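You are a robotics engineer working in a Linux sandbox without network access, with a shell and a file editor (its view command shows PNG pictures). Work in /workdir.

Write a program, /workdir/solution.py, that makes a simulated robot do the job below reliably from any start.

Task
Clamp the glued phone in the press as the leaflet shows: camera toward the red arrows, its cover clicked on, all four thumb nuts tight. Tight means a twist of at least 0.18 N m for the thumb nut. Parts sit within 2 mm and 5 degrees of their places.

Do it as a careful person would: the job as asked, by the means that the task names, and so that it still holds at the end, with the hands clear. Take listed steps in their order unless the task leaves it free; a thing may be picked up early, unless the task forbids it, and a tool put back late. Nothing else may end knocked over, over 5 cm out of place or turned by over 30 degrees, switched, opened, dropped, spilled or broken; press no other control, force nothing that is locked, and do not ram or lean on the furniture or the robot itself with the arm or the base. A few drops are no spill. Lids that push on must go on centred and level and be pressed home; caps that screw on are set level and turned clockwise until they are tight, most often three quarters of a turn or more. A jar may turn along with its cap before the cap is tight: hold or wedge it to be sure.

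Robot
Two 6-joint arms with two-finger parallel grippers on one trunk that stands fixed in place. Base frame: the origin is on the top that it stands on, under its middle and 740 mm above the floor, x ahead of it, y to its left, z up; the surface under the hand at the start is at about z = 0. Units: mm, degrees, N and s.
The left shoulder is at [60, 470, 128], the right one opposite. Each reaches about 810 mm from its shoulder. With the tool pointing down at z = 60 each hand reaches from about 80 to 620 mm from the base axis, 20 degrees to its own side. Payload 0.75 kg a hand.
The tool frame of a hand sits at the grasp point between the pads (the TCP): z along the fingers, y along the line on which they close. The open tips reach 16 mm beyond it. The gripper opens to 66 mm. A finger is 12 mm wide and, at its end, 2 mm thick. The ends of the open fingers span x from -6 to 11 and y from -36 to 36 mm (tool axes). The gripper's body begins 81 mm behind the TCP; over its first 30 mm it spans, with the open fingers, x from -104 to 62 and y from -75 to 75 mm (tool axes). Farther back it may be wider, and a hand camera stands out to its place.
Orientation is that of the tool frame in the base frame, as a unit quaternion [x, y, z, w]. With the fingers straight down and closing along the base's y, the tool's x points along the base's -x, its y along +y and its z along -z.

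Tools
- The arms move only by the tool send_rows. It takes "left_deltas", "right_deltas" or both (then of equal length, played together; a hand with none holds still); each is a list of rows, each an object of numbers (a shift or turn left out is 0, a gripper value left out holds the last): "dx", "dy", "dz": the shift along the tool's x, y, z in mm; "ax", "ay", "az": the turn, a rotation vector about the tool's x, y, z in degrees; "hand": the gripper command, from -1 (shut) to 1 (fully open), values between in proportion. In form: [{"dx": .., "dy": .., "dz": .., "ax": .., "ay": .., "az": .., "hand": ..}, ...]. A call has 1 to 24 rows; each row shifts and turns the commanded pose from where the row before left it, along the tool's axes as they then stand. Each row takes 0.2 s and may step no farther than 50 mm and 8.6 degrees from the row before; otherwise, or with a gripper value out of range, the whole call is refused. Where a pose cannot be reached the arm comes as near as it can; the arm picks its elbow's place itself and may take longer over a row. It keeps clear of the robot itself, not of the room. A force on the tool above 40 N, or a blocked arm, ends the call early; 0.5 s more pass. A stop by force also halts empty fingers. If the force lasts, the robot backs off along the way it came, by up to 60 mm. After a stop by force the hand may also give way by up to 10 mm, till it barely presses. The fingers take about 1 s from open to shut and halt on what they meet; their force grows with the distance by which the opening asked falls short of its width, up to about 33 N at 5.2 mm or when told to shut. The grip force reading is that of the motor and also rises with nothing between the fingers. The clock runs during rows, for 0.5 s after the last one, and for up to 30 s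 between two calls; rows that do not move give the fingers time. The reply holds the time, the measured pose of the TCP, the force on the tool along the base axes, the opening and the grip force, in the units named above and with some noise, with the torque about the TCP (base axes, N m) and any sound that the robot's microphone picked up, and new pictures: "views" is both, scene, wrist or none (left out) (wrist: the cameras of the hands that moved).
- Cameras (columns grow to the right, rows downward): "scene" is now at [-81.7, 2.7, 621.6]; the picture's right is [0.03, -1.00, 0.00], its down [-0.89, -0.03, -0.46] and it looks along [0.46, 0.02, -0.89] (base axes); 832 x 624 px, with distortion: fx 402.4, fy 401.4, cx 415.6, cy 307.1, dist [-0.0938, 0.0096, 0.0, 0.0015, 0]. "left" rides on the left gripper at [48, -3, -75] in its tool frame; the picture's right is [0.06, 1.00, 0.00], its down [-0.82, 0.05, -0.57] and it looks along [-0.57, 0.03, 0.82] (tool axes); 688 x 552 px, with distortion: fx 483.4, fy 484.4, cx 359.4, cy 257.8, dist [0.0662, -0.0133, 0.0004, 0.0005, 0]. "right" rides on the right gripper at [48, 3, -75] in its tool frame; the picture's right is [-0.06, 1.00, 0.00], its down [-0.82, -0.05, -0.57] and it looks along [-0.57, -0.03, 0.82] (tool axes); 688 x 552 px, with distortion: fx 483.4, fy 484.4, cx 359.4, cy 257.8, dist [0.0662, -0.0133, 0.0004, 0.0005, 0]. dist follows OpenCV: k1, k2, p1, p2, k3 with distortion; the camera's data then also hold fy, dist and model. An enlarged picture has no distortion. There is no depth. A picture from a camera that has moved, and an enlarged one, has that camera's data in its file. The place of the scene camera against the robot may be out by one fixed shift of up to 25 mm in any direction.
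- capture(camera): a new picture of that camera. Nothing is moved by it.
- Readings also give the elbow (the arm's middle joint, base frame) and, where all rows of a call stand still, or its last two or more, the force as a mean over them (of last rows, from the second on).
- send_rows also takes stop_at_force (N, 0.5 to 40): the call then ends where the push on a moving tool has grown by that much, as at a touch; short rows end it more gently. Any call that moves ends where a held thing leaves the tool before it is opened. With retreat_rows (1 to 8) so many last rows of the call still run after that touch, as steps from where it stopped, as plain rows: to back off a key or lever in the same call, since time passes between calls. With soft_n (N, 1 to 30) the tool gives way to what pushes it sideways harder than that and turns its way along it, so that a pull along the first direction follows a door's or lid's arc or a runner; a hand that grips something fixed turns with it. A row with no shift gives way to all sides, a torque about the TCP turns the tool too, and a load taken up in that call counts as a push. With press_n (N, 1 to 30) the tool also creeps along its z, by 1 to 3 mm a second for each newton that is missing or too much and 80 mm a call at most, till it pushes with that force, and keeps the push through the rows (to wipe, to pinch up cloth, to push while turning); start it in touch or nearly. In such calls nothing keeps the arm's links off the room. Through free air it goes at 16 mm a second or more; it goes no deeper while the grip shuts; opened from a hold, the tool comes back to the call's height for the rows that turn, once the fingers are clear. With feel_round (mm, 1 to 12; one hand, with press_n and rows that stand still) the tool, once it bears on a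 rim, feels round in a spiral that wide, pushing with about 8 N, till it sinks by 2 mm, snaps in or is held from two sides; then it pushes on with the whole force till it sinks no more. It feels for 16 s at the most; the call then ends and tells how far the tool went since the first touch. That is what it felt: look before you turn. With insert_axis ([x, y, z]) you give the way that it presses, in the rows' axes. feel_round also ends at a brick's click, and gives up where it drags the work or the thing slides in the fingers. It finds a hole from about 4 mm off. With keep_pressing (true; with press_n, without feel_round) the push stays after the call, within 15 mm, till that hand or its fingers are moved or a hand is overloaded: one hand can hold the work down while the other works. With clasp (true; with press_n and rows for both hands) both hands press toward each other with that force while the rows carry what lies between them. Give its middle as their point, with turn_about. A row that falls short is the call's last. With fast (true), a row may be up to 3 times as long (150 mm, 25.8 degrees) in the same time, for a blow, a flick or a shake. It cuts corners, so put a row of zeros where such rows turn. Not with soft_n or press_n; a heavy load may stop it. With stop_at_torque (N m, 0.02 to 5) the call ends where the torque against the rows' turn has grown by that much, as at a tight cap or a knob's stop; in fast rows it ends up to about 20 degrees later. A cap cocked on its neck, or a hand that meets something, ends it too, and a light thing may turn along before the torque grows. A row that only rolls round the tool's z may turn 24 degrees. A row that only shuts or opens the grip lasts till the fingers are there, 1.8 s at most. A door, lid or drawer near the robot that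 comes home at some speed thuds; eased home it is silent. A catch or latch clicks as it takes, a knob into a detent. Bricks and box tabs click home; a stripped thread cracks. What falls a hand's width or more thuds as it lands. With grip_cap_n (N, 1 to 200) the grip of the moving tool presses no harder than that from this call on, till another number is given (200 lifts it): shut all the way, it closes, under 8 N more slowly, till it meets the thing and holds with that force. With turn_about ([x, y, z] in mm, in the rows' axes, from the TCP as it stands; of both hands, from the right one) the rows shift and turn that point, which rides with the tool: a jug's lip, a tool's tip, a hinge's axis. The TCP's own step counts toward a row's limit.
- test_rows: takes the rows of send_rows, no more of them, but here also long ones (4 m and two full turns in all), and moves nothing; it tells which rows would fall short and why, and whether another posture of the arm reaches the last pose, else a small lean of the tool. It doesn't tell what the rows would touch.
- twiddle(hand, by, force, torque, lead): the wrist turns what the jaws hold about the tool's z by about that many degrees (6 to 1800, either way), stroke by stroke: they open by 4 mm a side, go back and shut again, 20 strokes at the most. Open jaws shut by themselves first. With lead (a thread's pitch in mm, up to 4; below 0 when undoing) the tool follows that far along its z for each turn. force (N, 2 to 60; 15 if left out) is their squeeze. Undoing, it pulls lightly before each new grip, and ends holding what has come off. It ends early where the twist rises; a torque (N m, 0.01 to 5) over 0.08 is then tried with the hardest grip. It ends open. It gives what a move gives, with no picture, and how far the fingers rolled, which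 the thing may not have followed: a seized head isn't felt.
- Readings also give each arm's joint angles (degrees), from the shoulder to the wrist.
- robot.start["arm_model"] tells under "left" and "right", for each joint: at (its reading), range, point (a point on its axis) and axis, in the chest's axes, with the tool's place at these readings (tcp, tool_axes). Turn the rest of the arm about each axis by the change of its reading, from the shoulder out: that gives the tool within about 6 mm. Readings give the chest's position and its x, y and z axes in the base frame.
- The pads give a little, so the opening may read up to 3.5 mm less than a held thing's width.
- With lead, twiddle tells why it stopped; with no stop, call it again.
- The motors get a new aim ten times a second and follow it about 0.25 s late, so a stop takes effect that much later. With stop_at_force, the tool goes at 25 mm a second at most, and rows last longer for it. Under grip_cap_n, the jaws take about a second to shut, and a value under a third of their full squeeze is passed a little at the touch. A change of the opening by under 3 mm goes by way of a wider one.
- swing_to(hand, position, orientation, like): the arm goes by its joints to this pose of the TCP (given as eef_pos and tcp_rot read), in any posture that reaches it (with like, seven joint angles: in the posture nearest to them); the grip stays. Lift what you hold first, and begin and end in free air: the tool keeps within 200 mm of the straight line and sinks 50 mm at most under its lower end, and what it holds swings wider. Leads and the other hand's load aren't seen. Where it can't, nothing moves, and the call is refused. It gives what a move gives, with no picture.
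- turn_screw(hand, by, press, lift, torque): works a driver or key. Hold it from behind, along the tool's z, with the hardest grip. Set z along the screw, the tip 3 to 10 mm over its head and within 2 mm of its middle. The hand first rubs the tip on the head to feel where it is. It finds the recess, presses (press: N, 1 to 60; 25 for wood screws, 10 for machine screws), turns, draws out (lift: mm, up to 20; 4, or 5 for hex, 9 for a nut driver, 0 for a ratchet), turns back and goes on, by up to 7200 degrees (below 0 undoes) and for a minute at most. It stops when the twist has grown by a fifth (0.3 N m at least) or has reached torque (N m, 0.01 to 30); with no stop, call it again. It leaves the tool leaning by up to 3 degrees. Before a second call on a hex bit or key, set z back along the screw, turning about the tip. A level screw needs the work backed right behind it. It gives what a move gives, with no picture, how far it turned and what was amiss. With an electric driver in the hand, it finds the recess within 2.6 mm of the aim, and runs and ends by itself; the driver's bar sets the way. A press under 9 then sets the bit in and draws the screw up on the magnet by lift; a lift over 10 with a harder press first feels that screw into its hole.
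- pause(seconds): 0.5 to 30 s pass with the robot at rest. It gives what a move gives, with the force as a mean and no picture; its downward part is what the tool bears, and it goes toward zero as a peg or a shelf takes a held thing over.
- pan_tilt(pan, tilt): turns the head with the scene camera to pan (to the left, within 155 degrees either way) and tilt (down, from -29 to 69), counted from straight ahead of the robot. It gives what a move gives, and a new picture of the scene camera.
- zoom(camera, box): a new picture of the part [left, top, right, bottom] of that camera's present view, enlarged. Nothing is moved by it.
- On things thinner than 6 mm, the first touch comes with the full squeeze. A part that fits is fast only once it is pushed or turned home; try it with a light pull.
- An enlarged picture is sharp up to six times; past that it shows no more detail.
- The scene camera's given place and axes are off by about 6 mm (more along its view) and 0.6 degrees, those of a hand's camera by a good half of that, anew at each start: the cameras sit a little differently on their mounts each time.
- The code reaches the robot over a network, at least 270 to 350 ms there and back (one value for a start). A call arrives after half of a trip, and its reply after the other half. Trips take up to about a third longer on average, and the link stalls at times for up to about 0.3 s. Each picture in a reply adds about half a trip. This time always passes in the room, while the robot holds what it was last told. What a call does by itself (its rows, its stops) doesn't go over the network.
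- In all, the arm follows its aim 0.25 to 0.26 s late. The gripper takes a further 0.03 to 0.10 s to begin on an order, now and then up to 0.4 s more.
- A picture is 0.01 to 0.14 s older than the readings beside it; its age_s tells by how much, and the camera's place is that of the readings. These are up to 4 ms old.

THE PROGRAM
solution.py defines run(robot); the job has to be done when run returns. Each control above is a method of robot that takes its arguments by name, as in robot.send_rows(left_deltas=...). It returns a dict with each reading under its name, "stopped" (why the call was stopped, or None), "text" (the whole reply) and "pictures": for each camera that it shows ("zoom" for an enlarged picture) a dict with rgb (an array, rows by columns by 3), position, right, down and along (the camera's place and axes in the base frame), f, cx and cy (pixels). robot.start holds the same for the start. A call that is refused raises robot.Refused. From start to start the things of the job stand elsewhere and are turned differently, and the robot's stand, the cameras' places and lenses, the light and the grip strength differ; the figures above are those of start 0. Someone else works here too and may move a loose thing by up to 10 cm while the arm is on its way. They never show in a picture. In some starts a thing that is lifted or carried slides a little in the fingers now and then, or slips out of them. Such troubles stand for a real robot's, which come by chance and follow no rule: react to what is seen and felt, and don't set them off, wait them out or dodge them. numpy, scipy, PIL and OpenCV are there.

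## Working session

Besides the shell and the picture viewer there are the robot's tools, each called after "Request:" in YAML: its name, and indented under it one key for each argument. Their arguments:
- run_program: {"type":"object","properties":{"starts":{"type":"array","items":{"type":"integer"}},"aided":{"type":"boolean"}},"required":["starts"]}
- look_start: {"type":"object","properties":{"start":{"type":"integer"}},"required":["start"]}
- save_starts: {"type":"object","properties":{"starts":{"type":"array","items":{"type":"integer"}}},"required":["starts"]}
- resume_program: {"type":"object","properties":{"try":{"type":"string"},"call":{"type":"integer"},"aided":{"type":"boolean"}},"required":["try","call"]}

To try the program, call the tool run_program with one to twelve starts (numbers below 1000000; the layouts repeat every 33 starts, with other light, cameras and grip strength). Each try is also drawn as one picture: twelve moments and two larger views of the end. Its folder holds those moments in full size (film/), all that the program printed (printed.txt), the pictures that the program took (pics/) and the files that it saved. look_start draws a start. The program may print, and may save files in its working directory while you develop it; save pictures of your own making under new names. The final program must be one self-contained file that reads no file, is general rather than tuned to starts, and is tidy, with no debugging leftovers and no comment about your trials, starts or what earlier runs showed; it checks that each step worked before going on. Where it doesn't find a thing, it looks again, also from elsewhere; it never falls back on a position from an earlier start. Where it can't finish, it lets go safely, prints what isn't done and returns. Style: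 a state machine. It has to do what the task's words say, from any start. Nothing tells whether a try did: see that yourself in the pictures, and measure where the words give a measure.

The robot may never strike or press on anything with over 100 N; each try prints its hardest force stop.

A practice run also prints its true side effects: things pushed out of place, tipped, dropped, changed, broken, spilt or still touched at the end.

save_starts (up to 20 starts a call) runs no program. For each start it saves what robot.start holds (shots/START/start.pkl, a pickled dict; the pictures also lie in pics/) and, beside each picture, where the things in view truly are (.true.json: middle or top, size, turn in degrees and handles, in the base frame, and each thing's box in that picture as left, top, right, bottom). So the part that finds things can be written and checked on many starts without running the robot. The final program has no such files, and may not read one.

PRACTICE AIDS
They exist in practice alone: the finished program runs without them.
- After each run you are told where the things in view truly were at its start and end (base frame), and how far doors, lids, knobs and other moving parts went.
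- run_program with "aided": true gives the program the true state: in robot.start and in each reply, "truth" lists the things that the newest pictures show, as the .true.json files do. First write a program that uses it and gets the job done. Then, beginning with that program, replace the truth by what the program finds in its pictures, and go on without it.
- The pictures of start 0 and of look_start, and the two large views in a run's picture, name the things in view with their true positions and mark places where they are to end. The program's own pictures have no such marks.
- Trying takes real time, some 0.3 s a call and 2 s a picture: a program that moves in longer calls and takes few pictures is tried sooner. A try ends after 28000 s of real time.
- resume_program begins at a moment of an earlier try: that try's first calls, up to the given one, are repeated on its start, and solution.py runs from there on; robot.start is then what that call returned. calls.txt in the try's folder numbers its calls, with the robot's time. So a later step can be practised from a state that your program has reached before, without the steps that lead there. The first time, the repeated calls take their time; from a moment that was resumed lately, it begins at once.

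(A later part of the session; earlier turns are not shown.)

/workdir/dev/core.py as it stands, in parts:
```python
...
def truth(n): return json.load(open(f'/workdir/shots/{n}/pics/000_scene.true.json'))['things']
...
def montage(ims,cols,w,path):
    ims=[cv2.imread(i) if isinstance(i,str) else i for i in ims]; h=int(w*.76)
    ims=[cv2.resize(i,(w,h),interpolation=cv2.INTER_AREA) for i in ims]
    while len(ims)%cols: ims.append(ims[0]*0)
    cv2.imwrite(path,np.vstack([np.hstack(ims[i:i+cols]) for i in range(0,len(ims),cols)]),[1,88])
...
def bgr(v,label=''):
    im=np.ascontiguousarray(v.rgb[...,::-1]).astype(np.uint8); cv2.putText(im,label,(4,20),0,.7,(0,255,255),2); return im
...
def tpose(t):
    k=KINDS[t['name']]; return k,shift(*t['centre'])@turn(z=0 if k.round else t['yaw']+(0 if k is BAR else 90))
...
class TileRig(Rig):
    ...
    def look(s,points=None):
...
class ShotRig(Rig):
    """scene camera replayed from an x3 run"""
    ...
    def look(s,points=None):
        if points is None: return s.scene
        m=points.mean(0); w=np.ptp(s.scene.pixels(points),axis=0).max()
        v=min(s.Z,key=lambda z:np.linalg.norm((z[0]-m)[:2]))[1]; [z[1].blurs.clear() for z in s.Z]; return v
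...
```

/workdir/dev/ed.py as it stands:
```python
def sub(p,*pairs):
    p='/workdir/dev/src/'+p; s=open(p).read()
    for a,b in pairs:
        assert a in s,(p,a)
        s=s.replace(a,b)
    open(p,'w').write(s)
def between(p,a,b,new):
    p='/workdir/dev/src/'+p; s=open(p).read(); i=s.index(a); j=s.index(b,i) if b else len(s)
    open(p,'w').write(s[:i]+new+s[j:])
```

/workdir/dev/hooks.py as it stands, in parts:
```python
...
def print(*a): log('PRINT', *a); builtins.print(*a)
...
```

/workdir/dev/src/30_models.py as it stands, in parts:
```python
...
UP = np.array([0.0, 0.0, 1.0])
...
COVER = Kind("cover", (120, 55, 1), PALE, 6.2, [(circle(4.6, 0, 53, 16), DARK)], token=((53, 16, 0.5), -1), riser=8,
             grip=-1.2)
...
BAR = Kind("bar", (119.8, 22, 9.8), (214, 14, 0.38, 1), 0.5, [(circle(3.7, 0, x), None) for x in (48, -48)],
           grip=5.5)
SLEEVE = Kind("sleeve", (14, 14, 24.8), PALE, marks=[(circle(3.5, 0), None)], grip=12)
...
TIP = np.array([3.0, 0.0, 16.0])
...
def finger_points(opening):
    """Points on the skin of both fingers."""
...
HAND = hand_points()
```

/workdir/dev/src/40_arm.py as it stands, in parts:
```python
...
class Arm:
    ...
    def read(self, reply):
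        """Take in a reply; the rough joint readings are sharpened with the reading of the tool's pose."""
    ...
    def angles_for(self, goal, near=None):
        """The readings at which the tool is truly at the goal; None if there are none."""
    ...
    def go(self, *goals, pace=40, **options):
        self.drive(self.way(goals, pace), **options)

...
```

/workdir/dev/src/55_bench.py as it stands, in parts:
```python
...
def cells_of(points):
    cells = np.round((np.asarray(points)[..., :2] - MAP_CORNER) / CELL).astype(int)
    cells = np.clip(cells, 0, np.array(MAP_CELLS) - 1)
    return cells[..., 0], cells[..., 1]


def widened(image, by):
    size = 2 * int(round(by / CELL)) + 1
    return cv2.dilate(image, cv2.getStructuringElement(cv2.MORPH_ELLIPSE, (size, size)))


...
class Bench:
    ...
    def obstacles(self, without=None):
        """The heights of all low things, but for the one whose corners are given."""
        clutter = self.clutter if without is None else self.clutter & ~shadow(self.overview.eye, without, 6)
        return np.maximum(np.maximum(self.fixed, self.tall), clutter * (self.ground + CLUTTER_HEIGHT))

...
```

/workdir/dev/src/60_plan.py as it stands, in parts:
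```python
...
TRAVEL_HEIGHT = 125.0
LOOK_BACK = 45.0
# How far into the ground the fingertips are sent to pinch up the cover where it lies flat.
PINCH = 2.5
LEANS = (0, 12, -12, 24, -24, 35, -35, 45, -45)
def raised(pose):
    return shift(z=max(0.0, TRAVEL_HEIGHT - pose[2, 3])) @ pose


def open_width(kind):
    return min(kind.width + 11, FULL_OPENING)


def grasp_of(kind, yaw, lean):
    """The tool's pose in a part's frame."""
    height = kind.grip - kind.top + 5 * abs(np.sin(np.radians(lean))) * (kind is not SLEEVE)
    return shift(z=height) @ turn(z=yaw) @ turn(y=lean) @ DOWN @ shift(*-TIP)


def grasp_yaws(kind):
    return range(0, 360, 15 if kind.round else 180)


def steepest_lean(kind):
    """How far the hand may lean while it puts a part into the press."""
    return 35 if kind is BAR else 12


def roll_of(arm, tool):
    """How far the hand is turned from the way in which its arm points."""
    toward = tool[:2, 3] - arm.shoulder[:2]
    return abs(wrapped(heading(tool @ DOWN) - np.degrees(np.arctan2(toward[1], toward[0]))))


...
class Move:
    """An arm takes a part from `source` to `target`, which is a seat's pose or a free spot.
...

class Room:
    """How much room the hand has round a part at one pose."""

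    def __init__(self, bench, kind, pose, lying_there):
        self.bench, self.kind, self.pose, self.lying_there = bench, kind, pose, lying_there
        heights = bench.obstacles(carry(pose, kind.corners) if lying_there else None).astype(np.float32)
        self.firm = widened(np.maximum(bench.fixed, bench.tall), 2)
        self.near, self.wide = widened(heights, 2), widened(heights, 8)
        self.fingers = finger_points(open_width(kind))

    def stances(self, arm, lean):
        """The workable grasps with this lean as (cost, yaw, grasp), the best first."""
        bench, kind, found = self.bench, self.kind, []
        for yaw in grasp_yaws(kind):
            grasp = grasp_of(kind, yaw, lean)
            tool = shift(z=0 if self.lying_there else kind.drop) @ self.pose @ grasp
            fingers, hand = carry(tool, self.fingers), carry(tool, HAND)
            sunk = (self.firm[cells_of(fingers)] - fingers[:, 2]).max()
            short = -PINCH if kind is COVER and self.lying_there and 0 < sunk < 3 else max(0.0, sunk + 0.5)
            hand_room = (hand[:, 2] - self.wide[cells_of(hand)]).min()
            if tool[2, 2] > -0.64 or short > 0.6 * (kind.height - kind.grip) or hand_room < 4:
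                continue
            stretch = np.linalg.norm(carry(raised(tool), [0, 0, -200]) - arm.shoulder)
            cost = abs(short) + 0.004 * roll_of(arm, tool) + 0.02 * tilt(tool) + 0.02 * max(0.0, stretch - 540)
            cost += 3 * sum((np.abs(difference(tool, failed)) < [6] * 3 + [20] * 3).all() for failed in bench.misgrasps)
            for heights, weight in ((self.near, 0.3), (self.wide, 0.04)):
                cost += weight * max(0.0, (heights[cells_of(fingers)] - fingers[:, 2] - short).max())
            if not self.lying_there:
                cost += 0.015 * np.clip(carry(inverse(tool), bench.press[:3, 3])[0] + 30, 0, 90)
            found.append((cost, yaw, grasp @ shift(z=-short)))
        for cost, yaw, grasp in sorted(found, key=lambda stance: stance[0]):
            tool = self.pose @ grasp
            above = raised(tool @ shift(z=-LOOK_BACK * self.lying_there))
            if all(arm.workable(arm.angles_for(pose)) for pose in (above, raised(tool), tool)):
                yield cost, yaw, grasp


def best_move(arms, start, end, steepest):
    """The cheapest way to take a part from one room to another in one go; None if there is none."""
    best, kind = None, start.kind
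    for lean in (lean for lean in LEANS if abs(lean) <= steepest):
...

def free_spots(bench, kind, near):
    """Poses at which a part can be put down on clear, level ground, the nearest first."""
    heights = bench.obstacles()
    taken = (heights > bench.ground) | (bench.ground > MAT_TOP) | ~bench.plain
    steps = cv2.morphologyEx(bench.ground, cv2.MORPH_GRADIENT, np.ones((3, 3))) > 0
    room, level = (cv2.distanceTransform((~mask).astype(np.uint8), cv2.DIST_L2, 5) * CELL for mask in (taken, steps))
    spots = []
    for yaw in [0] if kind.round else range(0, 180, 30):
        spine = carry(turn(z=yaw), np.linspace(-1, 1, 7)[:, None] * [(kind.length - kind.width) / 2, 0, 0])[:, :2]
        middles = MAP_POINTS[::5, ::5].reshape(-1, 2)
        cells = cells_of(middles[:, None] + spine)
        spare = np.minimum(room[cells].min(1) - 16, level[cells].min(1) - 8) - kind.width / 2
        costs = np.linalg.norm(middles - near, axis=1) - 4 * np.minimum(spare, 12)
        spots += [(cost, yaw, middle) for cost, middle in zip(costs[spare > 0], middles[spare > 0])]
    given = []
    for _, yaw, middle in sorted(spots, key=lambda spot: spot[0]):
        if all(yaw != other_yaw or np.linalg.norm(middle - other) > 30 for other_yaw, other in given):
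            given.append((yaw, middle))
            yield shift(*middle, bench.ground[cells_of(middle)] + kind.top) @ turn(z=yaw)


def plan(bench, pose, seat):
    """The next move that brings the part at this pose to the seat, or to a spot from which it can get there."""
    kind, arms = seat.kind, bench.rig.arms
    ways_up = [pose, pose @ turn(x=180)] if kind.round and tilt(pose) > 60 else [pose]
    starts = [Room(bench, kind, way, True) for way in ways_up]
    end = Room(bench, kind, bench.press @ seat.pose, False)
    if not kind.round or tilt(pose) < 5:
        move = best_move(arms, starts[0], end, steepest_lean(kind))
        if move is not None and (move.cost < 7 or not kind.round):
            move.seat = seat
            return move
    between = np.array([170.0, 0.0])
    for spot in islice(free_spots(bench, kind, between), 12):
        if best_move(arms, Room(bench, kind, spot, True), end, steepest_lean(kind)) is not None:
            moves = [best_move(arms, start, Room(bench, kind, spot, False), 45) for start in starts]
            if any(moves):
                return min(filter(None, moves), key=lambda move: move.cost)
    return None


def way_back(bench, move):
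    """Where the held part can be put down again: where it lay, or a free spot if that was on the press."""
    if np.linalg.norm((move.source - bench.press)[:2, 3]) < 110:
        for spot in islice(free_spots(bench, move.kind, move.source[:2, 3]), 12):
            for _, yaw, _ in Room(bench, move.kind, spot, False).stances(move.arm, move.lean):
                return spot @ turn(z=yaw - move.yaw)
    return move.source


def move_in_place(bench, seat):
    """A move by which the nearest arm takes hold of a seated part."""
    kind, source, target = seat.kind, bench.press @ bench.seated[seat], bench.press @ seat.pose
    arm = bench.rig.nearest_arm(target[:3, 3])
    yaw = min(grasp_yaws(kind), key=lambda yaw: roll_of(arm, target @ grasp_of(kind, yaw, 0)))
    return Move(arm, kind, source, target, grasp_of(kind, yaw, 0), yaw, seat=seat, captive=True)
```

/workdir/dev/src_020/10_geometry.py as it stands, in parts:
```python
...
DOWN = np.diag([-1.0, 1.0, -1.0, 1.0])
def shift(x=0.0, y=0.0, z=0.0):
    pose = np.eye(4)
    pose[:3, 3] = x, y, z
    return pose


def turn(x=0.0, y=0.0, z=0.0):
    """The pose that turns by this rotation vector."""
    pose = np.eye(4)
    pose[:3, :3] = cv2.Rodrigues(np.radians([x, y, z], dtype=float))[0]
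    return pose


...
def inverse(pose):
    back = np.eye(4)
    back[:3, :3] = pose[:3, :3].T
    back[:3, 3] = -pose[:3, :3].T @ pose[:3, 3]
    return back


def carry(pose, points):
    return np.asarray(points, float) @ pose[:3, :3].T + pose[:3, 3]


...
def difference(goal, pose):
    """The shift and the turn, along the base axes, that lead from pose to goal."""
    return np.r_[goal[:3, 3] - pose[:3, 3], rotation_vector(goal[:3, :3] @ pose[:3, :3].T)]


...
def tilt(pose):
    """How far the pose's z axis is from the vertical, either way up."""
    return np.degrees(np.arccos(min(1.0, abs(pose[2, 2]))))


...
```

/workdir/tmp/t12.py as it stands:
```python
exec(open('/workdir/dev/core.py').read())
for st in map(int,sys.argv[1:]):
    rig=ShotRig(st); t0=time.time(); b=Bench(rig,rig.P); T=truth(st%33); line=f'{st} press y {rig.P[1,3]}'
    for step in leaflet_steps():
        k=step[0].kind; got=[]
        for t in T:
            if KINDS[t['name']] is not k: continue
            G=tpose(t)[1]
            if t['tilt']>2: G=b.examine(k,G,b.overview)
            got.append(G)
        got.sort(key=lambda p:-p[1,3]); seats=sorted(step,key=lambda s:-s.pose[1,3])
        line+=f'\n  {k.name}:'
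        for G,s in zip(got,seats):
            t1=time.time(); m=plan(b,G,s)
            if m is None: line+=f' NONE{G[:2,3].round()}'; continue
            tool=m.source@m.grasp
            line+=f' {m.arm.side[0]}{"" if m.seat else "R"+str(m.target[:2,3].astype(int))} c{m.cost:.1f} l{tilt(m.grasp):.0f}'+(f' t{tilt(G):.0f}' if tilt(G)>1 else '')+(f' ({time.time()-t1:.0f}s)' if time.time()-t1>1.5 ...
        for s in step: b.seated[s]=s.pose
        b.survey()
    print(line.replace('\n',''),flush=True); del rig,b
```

View /workdir/tmp/a.jpg

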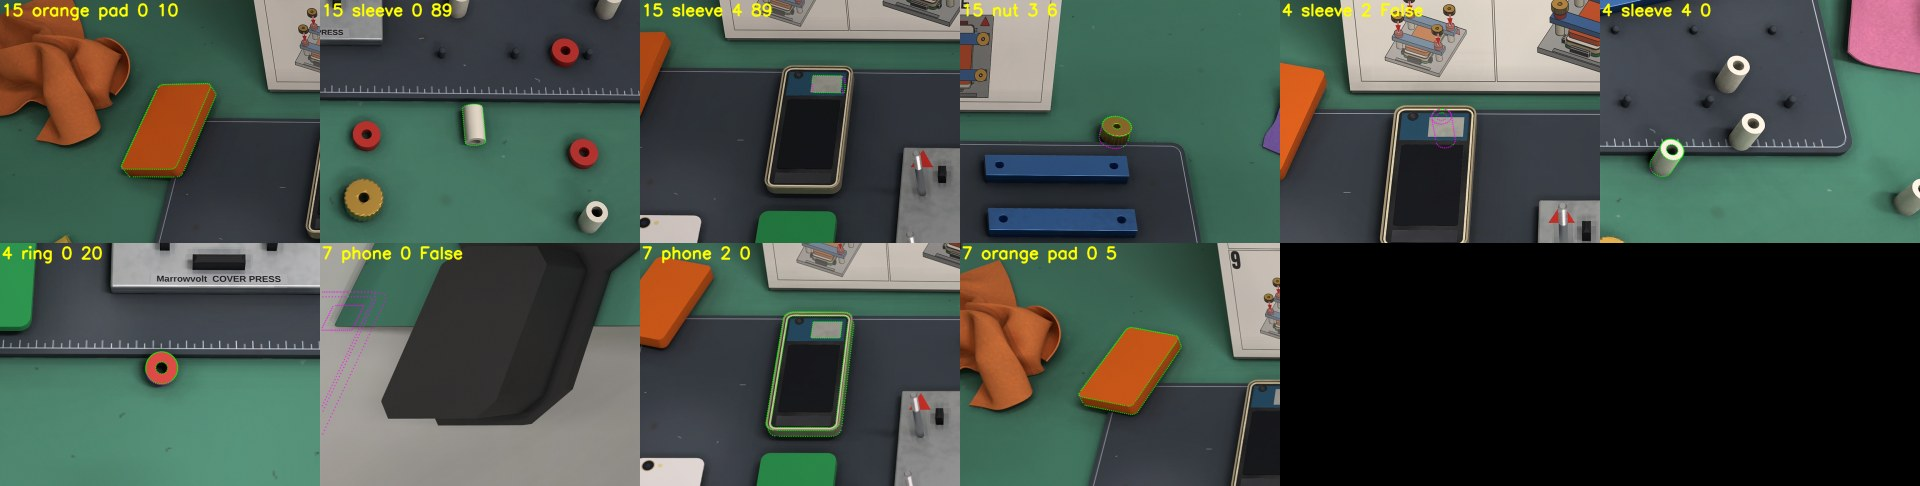

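```bash
cd /workdir && python3 - <<'E'
exec(open('/workdir/dev/ed.py').read())
between('60_plan.py','def grasp_of(','def grasp_yaws','''def grasp_of(kind, yaw, lean):
    """The tool's pose in a part's frame. With a lean of 90 it holds a round part that lies on its side."""
    height = kind.grip - kind.top + 5 * abs(np.sin(np.radians(lean))) * (kind is not SLEEVE)
    height, deeper = (0, 4.5) if abs(lean) == 90 else (height, 0)
    return shift(z=height) @ turn(z=yaw) @ turn(y=lean) @ DOWN @ shift(*(deeper * UP - TIP))


''')
between('60_plan.py','def steepest_lean','def roll_of','''def seating_leans(kind):
    """How the hand may lean while it puts a part into the press."""
    return [lean for lean in LEANS if abs(lean) <= (35 if kind is BAR else 12)]


''')
between('60_plan.py','class Room:','def free_spots','''class Room:
    """How much room the hand has round a part at one pose, where it lies or where it is to go."""

    def __init__(self, bench, kind, pose, lying_there):
        self.bench, self.kind, self.pose, self.lying_there = bench, kind, pose, lying_there
        heights = bench.obstacles(carry(pose, kind.corners) if lying_there else None).astype(np.float32)
        self.firm = widened(np.maximum(bench.fixed, bench.tall), 2)
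        self.near, self.wide = widened(heights, 2), widened(heights, 8)
        self.fingers = finger_points(open_width(kind))
        self.known = {}

    def rate(self, arm, yaw, lean):
        """The cost of a grasp, its yaw, and the grasp as deep as there is room for; None if there is too little."""
        bench, kind = self.bench, self.kind
        grasp = grasp_of(kind, yaw, lean)
        tool = shift(z=0 if self.lying_there else kind.drop) @ self.pose @ grasp
        if tool[2, 2] > -0.64:
            return None
        fingers, hand = carry(tool, self.fingers), carry(tool, HAND)
        sunk = (self.firm[cells_of(fingers)] - fingers[:, 2]).max()
        short = -PINCH if kind is COVER and self.lying_there and 0 < sunk < 3 else max(0.0, sunk + 0.5)
        if short > 0.6 * (kind.height - kind.grip) or (hand[:, 2] - self.wide[cells_of(hand)]).min() < 4:
            return None
        stretch = np.linalg.norm(carry(raised(tool), [0, 0, -200]) - arm.shoulder)
        cost = abs(short) + 0.004 * roll_of(arm, tool) + 0.02 * tilt(tool) + 0.02 * max(0.0, stretch - 540)
        cost += 3 * sum((np.abs(difference(tool, failed)) < [6] * 3 + [20] * 3).all() for failed in bench.misgrasps)
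        for heights, weight in ((self.near, 0.3), (self.wide, 0.04)):
            cost += weight * max(0.0, (heights[cells_of(fingers)] - fingers[:, 2] - short).max())
        if not self.lying_there:
            cost += 0.015 * np.clip(carry(inverse(tool), bench.press[:3, 3])[0] + 30, 0, 90)
        return cost, yaw, grasp @ shift(z=-short)

    def reachable(self, arm, grasp):
        tool = self.pose @ grasp
        above = raised(tool @ shift(z=-LOOK_BACK * self.lying_there))
        return all(arm.workable(arm.angles_for(pose)) for pose in (above, raised(tool), tool))

    def stances(self, arm, lean):
        """The best workable grasp with this lean as (cost, yaw, grasp); both of them if the part's ends differ."""
        if (arm, lean) not in self.known:
            rated = sorted(filter(None, (self.rate(arm, yaw, lean) for yaw in grasp_yaws(self.kind))))
            workable = (stance for stance in rated if self.reachable(arm, stance[2]))
            self.known[arm, lean] = list(islice(workable, 2 if self.kind.token else 1))
        return self.known[arm, lean]


def best_move(arms, start, end, leans):
    """The cheapest way to take a part from one room to another in one go; None if there is none."""
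    best, kind = None, start.kind
    for lean, arm in product(leans, arms):
        if best is not None and best.cost < 0.1 * abs(lean):
            break
        for cost, yaw, grasp in start.stances(arm, lean):
            for more, end_yaw, _ in end.stances(arm, lean):
                total = cost + more + 0.06 * abs(lean)
                if (yaw == end_yaw or not kind.token) and (best is None or total < best.cost):
                    best = Move(arm, kind, start.pose, end.pose @ turn(z=end_yaw - yaw), grasp, yaw, lean, total)
    return best


''')
between('60_plan.py','def plan(','def way_back','''def plan(bench, pose, seat):
    """The next move that brings the part at this pose to the seat, or to a spot from which it can get there."""
    kind, arms = seat.kind, bench.rig.arms
    on_side = kind.round and tilt(pose) > 60
    start = Room(bench, kind, pose, True)
    end = Room(bench, kind, bench.press @ seat.pose, False)
    if not kind.round or tilt(pose) < 5:
        move = best_move(arms, start, end, seating_leans(kind))
        if move is not None and (move.cost < 7 or not kind.round):
            move.seat = seat
            return move
    starts = [start] + [Room(bench, kind, pose @ turn(x=180), True)] * on_side
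    spots = list(islice(free_spots(bench, kind, BETWEEN_ARMS), 12))
    for spot in spots:
        moves = list(filter(None, (best_move(arms, way, Room(bench, kind, spot, False), LEANS) for way in starts)))
        if moves and best_move(arms, Room(bench, kind, spot, True), end, seating_leans(kind)) is not None:
            return min(moves, key=lambda move: move.cost)
    return turn_on_side(bench, start, spots) if on_side else None


def turn_on_side(bench, start, spots):
    """A move that lays a round part, still on its side, where a leaning hand can take it to stand it up."""
    kind, arms = start.kind, bench.rig.arms
    for spot, bearing in product(spots, (90, 45, 135, 0)):
        laid = shift(z=kind.width / 2 - kind.top) @ spot @ turn(z=bearing) @ turn(y=90)
        there = Room(bench, kind, laid, True)
        if any(stance[0] < 5 for arm, lean in product(arms, (45, -45)) for stance in there.stances(arm, lean)):
            move = best_move(arms, start, Room(bench, kind, laid, False), (90, -90))
            if move is not None:
                return move
    return None


''')
sub('60_plan.py',("LOOK_BACK = 45.0\n","LOOK_BACK = 45.0\nBETWEEN_ARMS = np.array([170.0, 0.0])\n"))
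E
(python3 tmp/t12.py 4 5 7 10 11 12 > tmp/o1.txt 2>&1 &  python3 tmp/t12.py 15 18 19 21 24 28 > tmp/o2.txt 2>&1; wait); cat tmp/o1.txt tmp/o2.txt | sed 's/.*sleeve:/sleeve:/'
cat > tmp/v4.py <<'E'
exec(open('/workdir/dev/core.py').read())
rig=ShotRig(10); T=[tpose(t)[1] for t in truth(10) if t['name']=='press bar']
montage([bgr(rig.look(G[None,:3,3])) for G in T],2,700,'tmp/a.jpg'); print([G[:3,3] for G in T])
E
python3 tmp/v4.py
```

```text
Traceback (most recent call last):
  File "/workdir/tmp/t12.py", line 14, in <module>
    t1=time.time(); m=plan(b,G,s)
                      ~~~~^^^^^^^
  File "/workdir/dev/src/60_plan.py", line 154, in plan
    starts = [start] + [Room(bench, kind, pose @ turn(x=180), True)] * on_side
                       ~~~~~~~~~~~~~~~~~~~~~~~~~~~~~~~~~~~~~~~~~~~~~~^~~~~~~~~
TypeError: can't multiply sequence by non-int of type 'numpy.bool'
Traceback (most recent call last):
  File "/workdir/tmp/t12.py", line 14, in <module>
    t1=time.time(); m=plan(b,G,s)
                      ~~~~^^^^^^^
  File "/workdir/dev/src/60_plan.py", line 154, in plan
    starts = [start] + [Room(bench, kind, pose @ turn(x=180), True)] * on_side
                       ~~~~~~~~~~~~~~~~~~~~~~~~~~~~~~~~~~~~~~~~~~~~~~^~~~~~~~~
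TypeError: can't multiply sequence by non-int of type 'numpy.bool'
[array([ 389.00, -161.00,   11.00]), array([ 445.00, -161.00,   11.00])]
```

View /workdir/tmp/a.jpg

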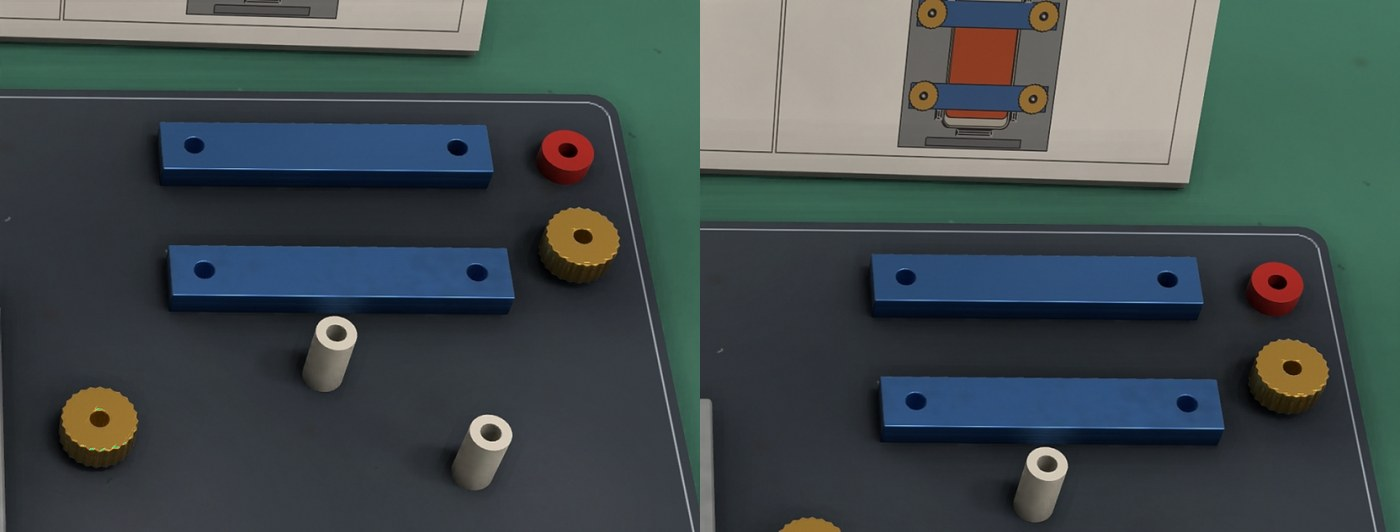

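```bash
cd /workdir && wc -l dev/src/*.py && cat dev/src/60_plan.py
```

```text
   11 dev/src/00_head.py
   90 dev/src/10_geometry.py
  249 dev/src/20_vision.py
  126 dev/src/30_models.py
  324 dev/src/40_arm.py
   75 dev/src/50_calib.py
  344 dev/src/55_bench.py
  190 dev/src/60_plan.py
  421 dev/src/70_job.py
 1830 total
# ---------------------------------------------------------------------------
# Planning: which arm takes a part, how, and where it puts it
# ---------------------------------------------------------------------------

TRAVEL_HEIGHT = 125.0
LOOK_BACK = 45.0
BETWEEN_ARMS = np.array([170.0, 0.0])
# How far into the ground the fingertips are sent to pinch up the cover where it lies flat.
PINCH = 2.5
LEANS = (0, 12, -12, 24, -24, 35, -35, 45, -45)


def raised(pose):
    return shift(z=max(0.0, TRAVEL_HEIGHT - pose[2, 3])) @ pose


def open_width(kind):
    return min(kind.width + 11, FULL_OPENING)


def grasp_of(kind, yaw, lean):
    """The tool's pose in a part's frame. With a lean of 90 it holds a round part that lies on its side."""
    height = kind.grip - kind.top + 5 * abs(np.sin(np.radians(lean))) * (kind is not SLEEVE)
    height, deeper = (0, 4.5) if abs(lean) == 90 else (height, 0)
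    return shift(z=height) @ turn(z=yaw) @ turn(y=lean) @ DOWN @ shift(*(deeper * UP - TIP))


def grasp_yaws(kind):
    return range(0, 360, 15 if kind.round else 180)


def seating_leans(kind):
    """How the hand may lean while it puts a part into the press."""
    return [lean for lean in LEANS if abs(lean) <= (35 if kind is BAR else 12)]


def roll_of(arm, tool):
    """How far the hand is turned from the way in which its arm points."""
    toward = tool[:2, 3] - arm.shoulder[:2]
    return abs(wrapped(heading(tool @ DOWN) - np.degrees(np.arctan2(toward[1], toward[0]))))


@dataclass
class Move:
    """An arm takes a part from `source` to `target`, which is a seat's pose or a free spot.

    The grasp has this yaw and lean on the part. A `captive` part is held by the press and must not be lifted.
    """

    arm: Arm
    kind: Kind
    source: np.ndarray
    target: np.ndarray
    grasp: np.ndarray
    yaw: float
    lean: float = 0.0
    cost: float = 0.0
    seat: Seat = None
    captive: bool = False


class Room:
    """How much room the hand has round a part at one pose, where it lies or where it is to go."""

    def __init__(self, bench, kind, pose, lying_there):
        self.bench, self.kind, self.pose, self.lying_there = bench, kind, pose, lying_there
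        heights = bench.obstacles(carry(pose, kind.corners) if lying_there else None).astype(np.float32)
        self.firm = widened(np.maximum(bench.fixed, bench.tall), 2)
        self.near, self.wide = widened(heights, 2), widened(heights, 8)
        self.fingers = finger_points(open_width(kind))
        self.known = {}

    def rate(self, arm, yaw, lean):
        """The cost of a grasp, its yaw, and the grasp as deep as there is room for; None if there is too little."""
        bench, kind = self.bench, self.kind
        grasp = grasp_of(kind, yaw, lean)
        tool = shift(z=0 if self.lying_there else kind.drop) @ self.pose @ grasp
        if tool[2, 2] > -0.64:
            return None
        fingers, hand = carry(tool, self.fingers), carry(tool, HAND)
        sunk = (self.firm[cells_of(fingers)] - fingers[:, 2]).max()
        short = -PINCH if kind is COVER and self.lying_there and 0 < sunk < 3 else max(0.0, sunk + 0.5)
        if short > 0.6 * (kind.height - kind.grip) or (hand[:, 2] - self.wide[cells_of(hand)]).min() < 4:
            return None
        stretch = np.linalg.norm(carry(raised(tool), [0, 0, -200]) - arm.shoulder)
        cost = abs(short) + 0.004 * roll_of(arm, tool) + 0.02 * tilt(tool) + 0.02 * max(0.0, stretch - 540)
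        cost += 3 * sum((np.abs(difference(tool, failed)) < [6] * 3 + [20] * 3).all() for failed in bench.misgrasps)
        for heights, weight in ((self.near, 0.3), (self.wide, 0.04)):
            cost += weight * max(0.0, (heights[cells_of(fingers)] - fingers[:, 2] - short).max())
        if not self.lying_there:
            cost += 0.015 * np.clip(carry(inverse(tool), bench.press[:3, 3])[0] + 30, 0, 90)
        return cost, yaw, grasp @ shift(z=-short)

    def reachable(self, arm, grasp):
        tool = self.pose @ grasp
        above = raised(tool @ shift(z=-LOOK_BACK * self.lying_there))
        return all(arm.workable(arm.angles_for(pose)) for pose in (above, raised(tool), tool))

    def stances(self, arm, lean):
        """The best workable grasp with this lean as (cost, yaw, grasp); both of them if the part's ends differ."""
        if (arm, lean) not in self.known:
            rated = sorted(filter(None, (self.rate(arm, yaw, lean) for yaw in grasp_yaws(self.kind))))
            workable = (stance for stance in rated if self.reachable(arm, stance[2]))
            self.known[arm, lean] = list(islice(workable, 2 if self.kind.token else 1))
        return self.known[arm, lean]


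def best_move(arms, start, end, leans):
    """The cheapest way to take a part from one room to another in one go; None if there is none."""
    best, kind = None, start.kind
    for lean, arm in product(leans, arms):
        if best is not None and best.cost < 0.1 * abs(lean):
            break
        for cost, yaw, grasp in start.stances(arm, lean):
            for more, end_yaw, _ in end.stances(arm, lean):
                total = cost + more + 0.06 * abs(lean)
                if (yaw == end_yaw or not kind.token) and (best is None or total < best.cost):
                    best = Move(arm, kind, start.pose, end.pose @ turn(z=end_yaw - yaw), grasp, yaw, lean, total)
    return best


def free_spots(bench, kind, near):
    """Poses at which a part can be put down on clear, level ground, the nearest first."""
    heights = bench.obstacles()
    taken = (heights > bench.ground) | (bench.ground > MAT_TOP) | ~bench.plain
    steps = cv2.morphologyEx(bench.ground, cv2.MORPH_GRADIENT, np.ones((3, 3))) > 0
    room, level = (cv2.distanceTransform((~mask).astype(np.uint8), cv2.DIST_L2, 5) * CELL for mask in (taken, steps))
    spots = []
    for yaw in [0] if kind.round else range(0, 180, 30):
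        spine = carry(turn(z=yaw), np.linspace(-1, 1, 7)[:, None] * [(kind.length - kind.width) / 2, 0, 0])[:, :2]
        middles = MAP_POINTS[::5, ::5].reshape(-1, 2)
        cells = cells_of(middles[:, None] + spine)
        spare = np.minimum(room[cells].min(1) - 16, level[cells].min(1) - 8) - kind.width / 2
        costs = np.linalg.norm(middles - near, axis=1) - 4 * np.minimum(spare, 12)
        spots += [(cost, yaw, middle) for cost, middle in zip(costs[spare > 0], middles[spare > 0])]
    given = []
    for _, yaw, middle in sorted(spots, key=lambda spot: spot[0]):
        if all(yaw != other_yaw or np.linalg.norm(middle - other) > 30 for other_yaw, other in given):
            given.append((yaw, middle))
            yield shift(*middle, bench.ground[cells_of(middle)] + kind.top) @ turn(z=yaw)


def plan(bench, pose, seat):
    """The next move that brings the part at this pose to the seat, or to a spot from which it can get there."""
    kind, arms = seat.kind, bench.rig.arms
    on_side = kind.round and tilt(pose) > 60
    start = Room(bench, kind, pose, True)
    end = Room(bench, kind, bench.press @ seat.pose, False)
    if not kind.round or tilt(pose) < 5:
        move = best_move(arms, start, end, seating_leans(kind))
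        if move is not None and (move.cost < 7 or not kind.round):
            move.seat = seat
            return move
    starts = [start] + [Room(bench, kind, pose @ turn(x=180), True)] * on_side
    spots = list(islice(free_spots(bench, kind, BETWEEN_ARMS), 12))
    for spot in spots:
        moves = list(filter(None, (best_move(arms, way, Room(bench, kind, spot, False), LEANS) for way in starts)))
        if moves and best_move(arms, Room(bench, kind, spot, True), end, seating_leans(kind)) is not None:
            return min(moves, key=lambda move: move.cost)
    return turn_on_side(bench, start, spots) if on_side else None


def turn_on_side(bench, start, spots):
    """A move that lays a round part, still on its side, where a leaning hand can take it to stand it up."""
    kind, arms = start.kind, bench.rig.arms
    for spot, bearing in product(spots, (90, 45, 135, 0)):
        laid = shift(z=kind.width / 2 - kind.top) @ spot @ turn(z=bearing) @ turn(y=90)
        there = Room(bench, kind, laid, True)
        if any(stance[0] < 5 for arm, lean in product(arms, (45, -45)) for stance in there.stances(arm, lean)):
            move = best_move(arms, start, Room(bench, kind, laid, False), (90, -90))
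            if move is not None:
                return move
    return None


def way_back(bench, move):
    """Where the held part can be put down again: where it lay, or a free spot if that was on the press."""
    if np.linalg.norm((move.source - bench.press)[:2, 3]) < 110:
        for spot in islice(free_spots(bench, move.kind, move.source[:2, 3]), 12):
            for _, yaw, _ in Room(bench, move.kind, spot, False).stances(move.arm, move.lean):
                return spot @ turn(z=yaw - move.yaw)
    return move.source


def move_in_place(bench, seat):
    """A move by which the nearest arm takes hold of a seated part."""
    kind, source, target = seat.kind, bench.press @ bench.seated[seat], bench.press @ seat.pose
    arm = bench.rig.nearest_arm(target[:3, 3])
    yaw = min(grasp_yaws(kind), key=lambda yaw: roll_of(arm, target @ grasp_of(kind, yaw, 0)))
    return Move(arm, kind, source, target, grasp_of(kind, yaw, 0), yaw, seat=seat, captive=True)
```

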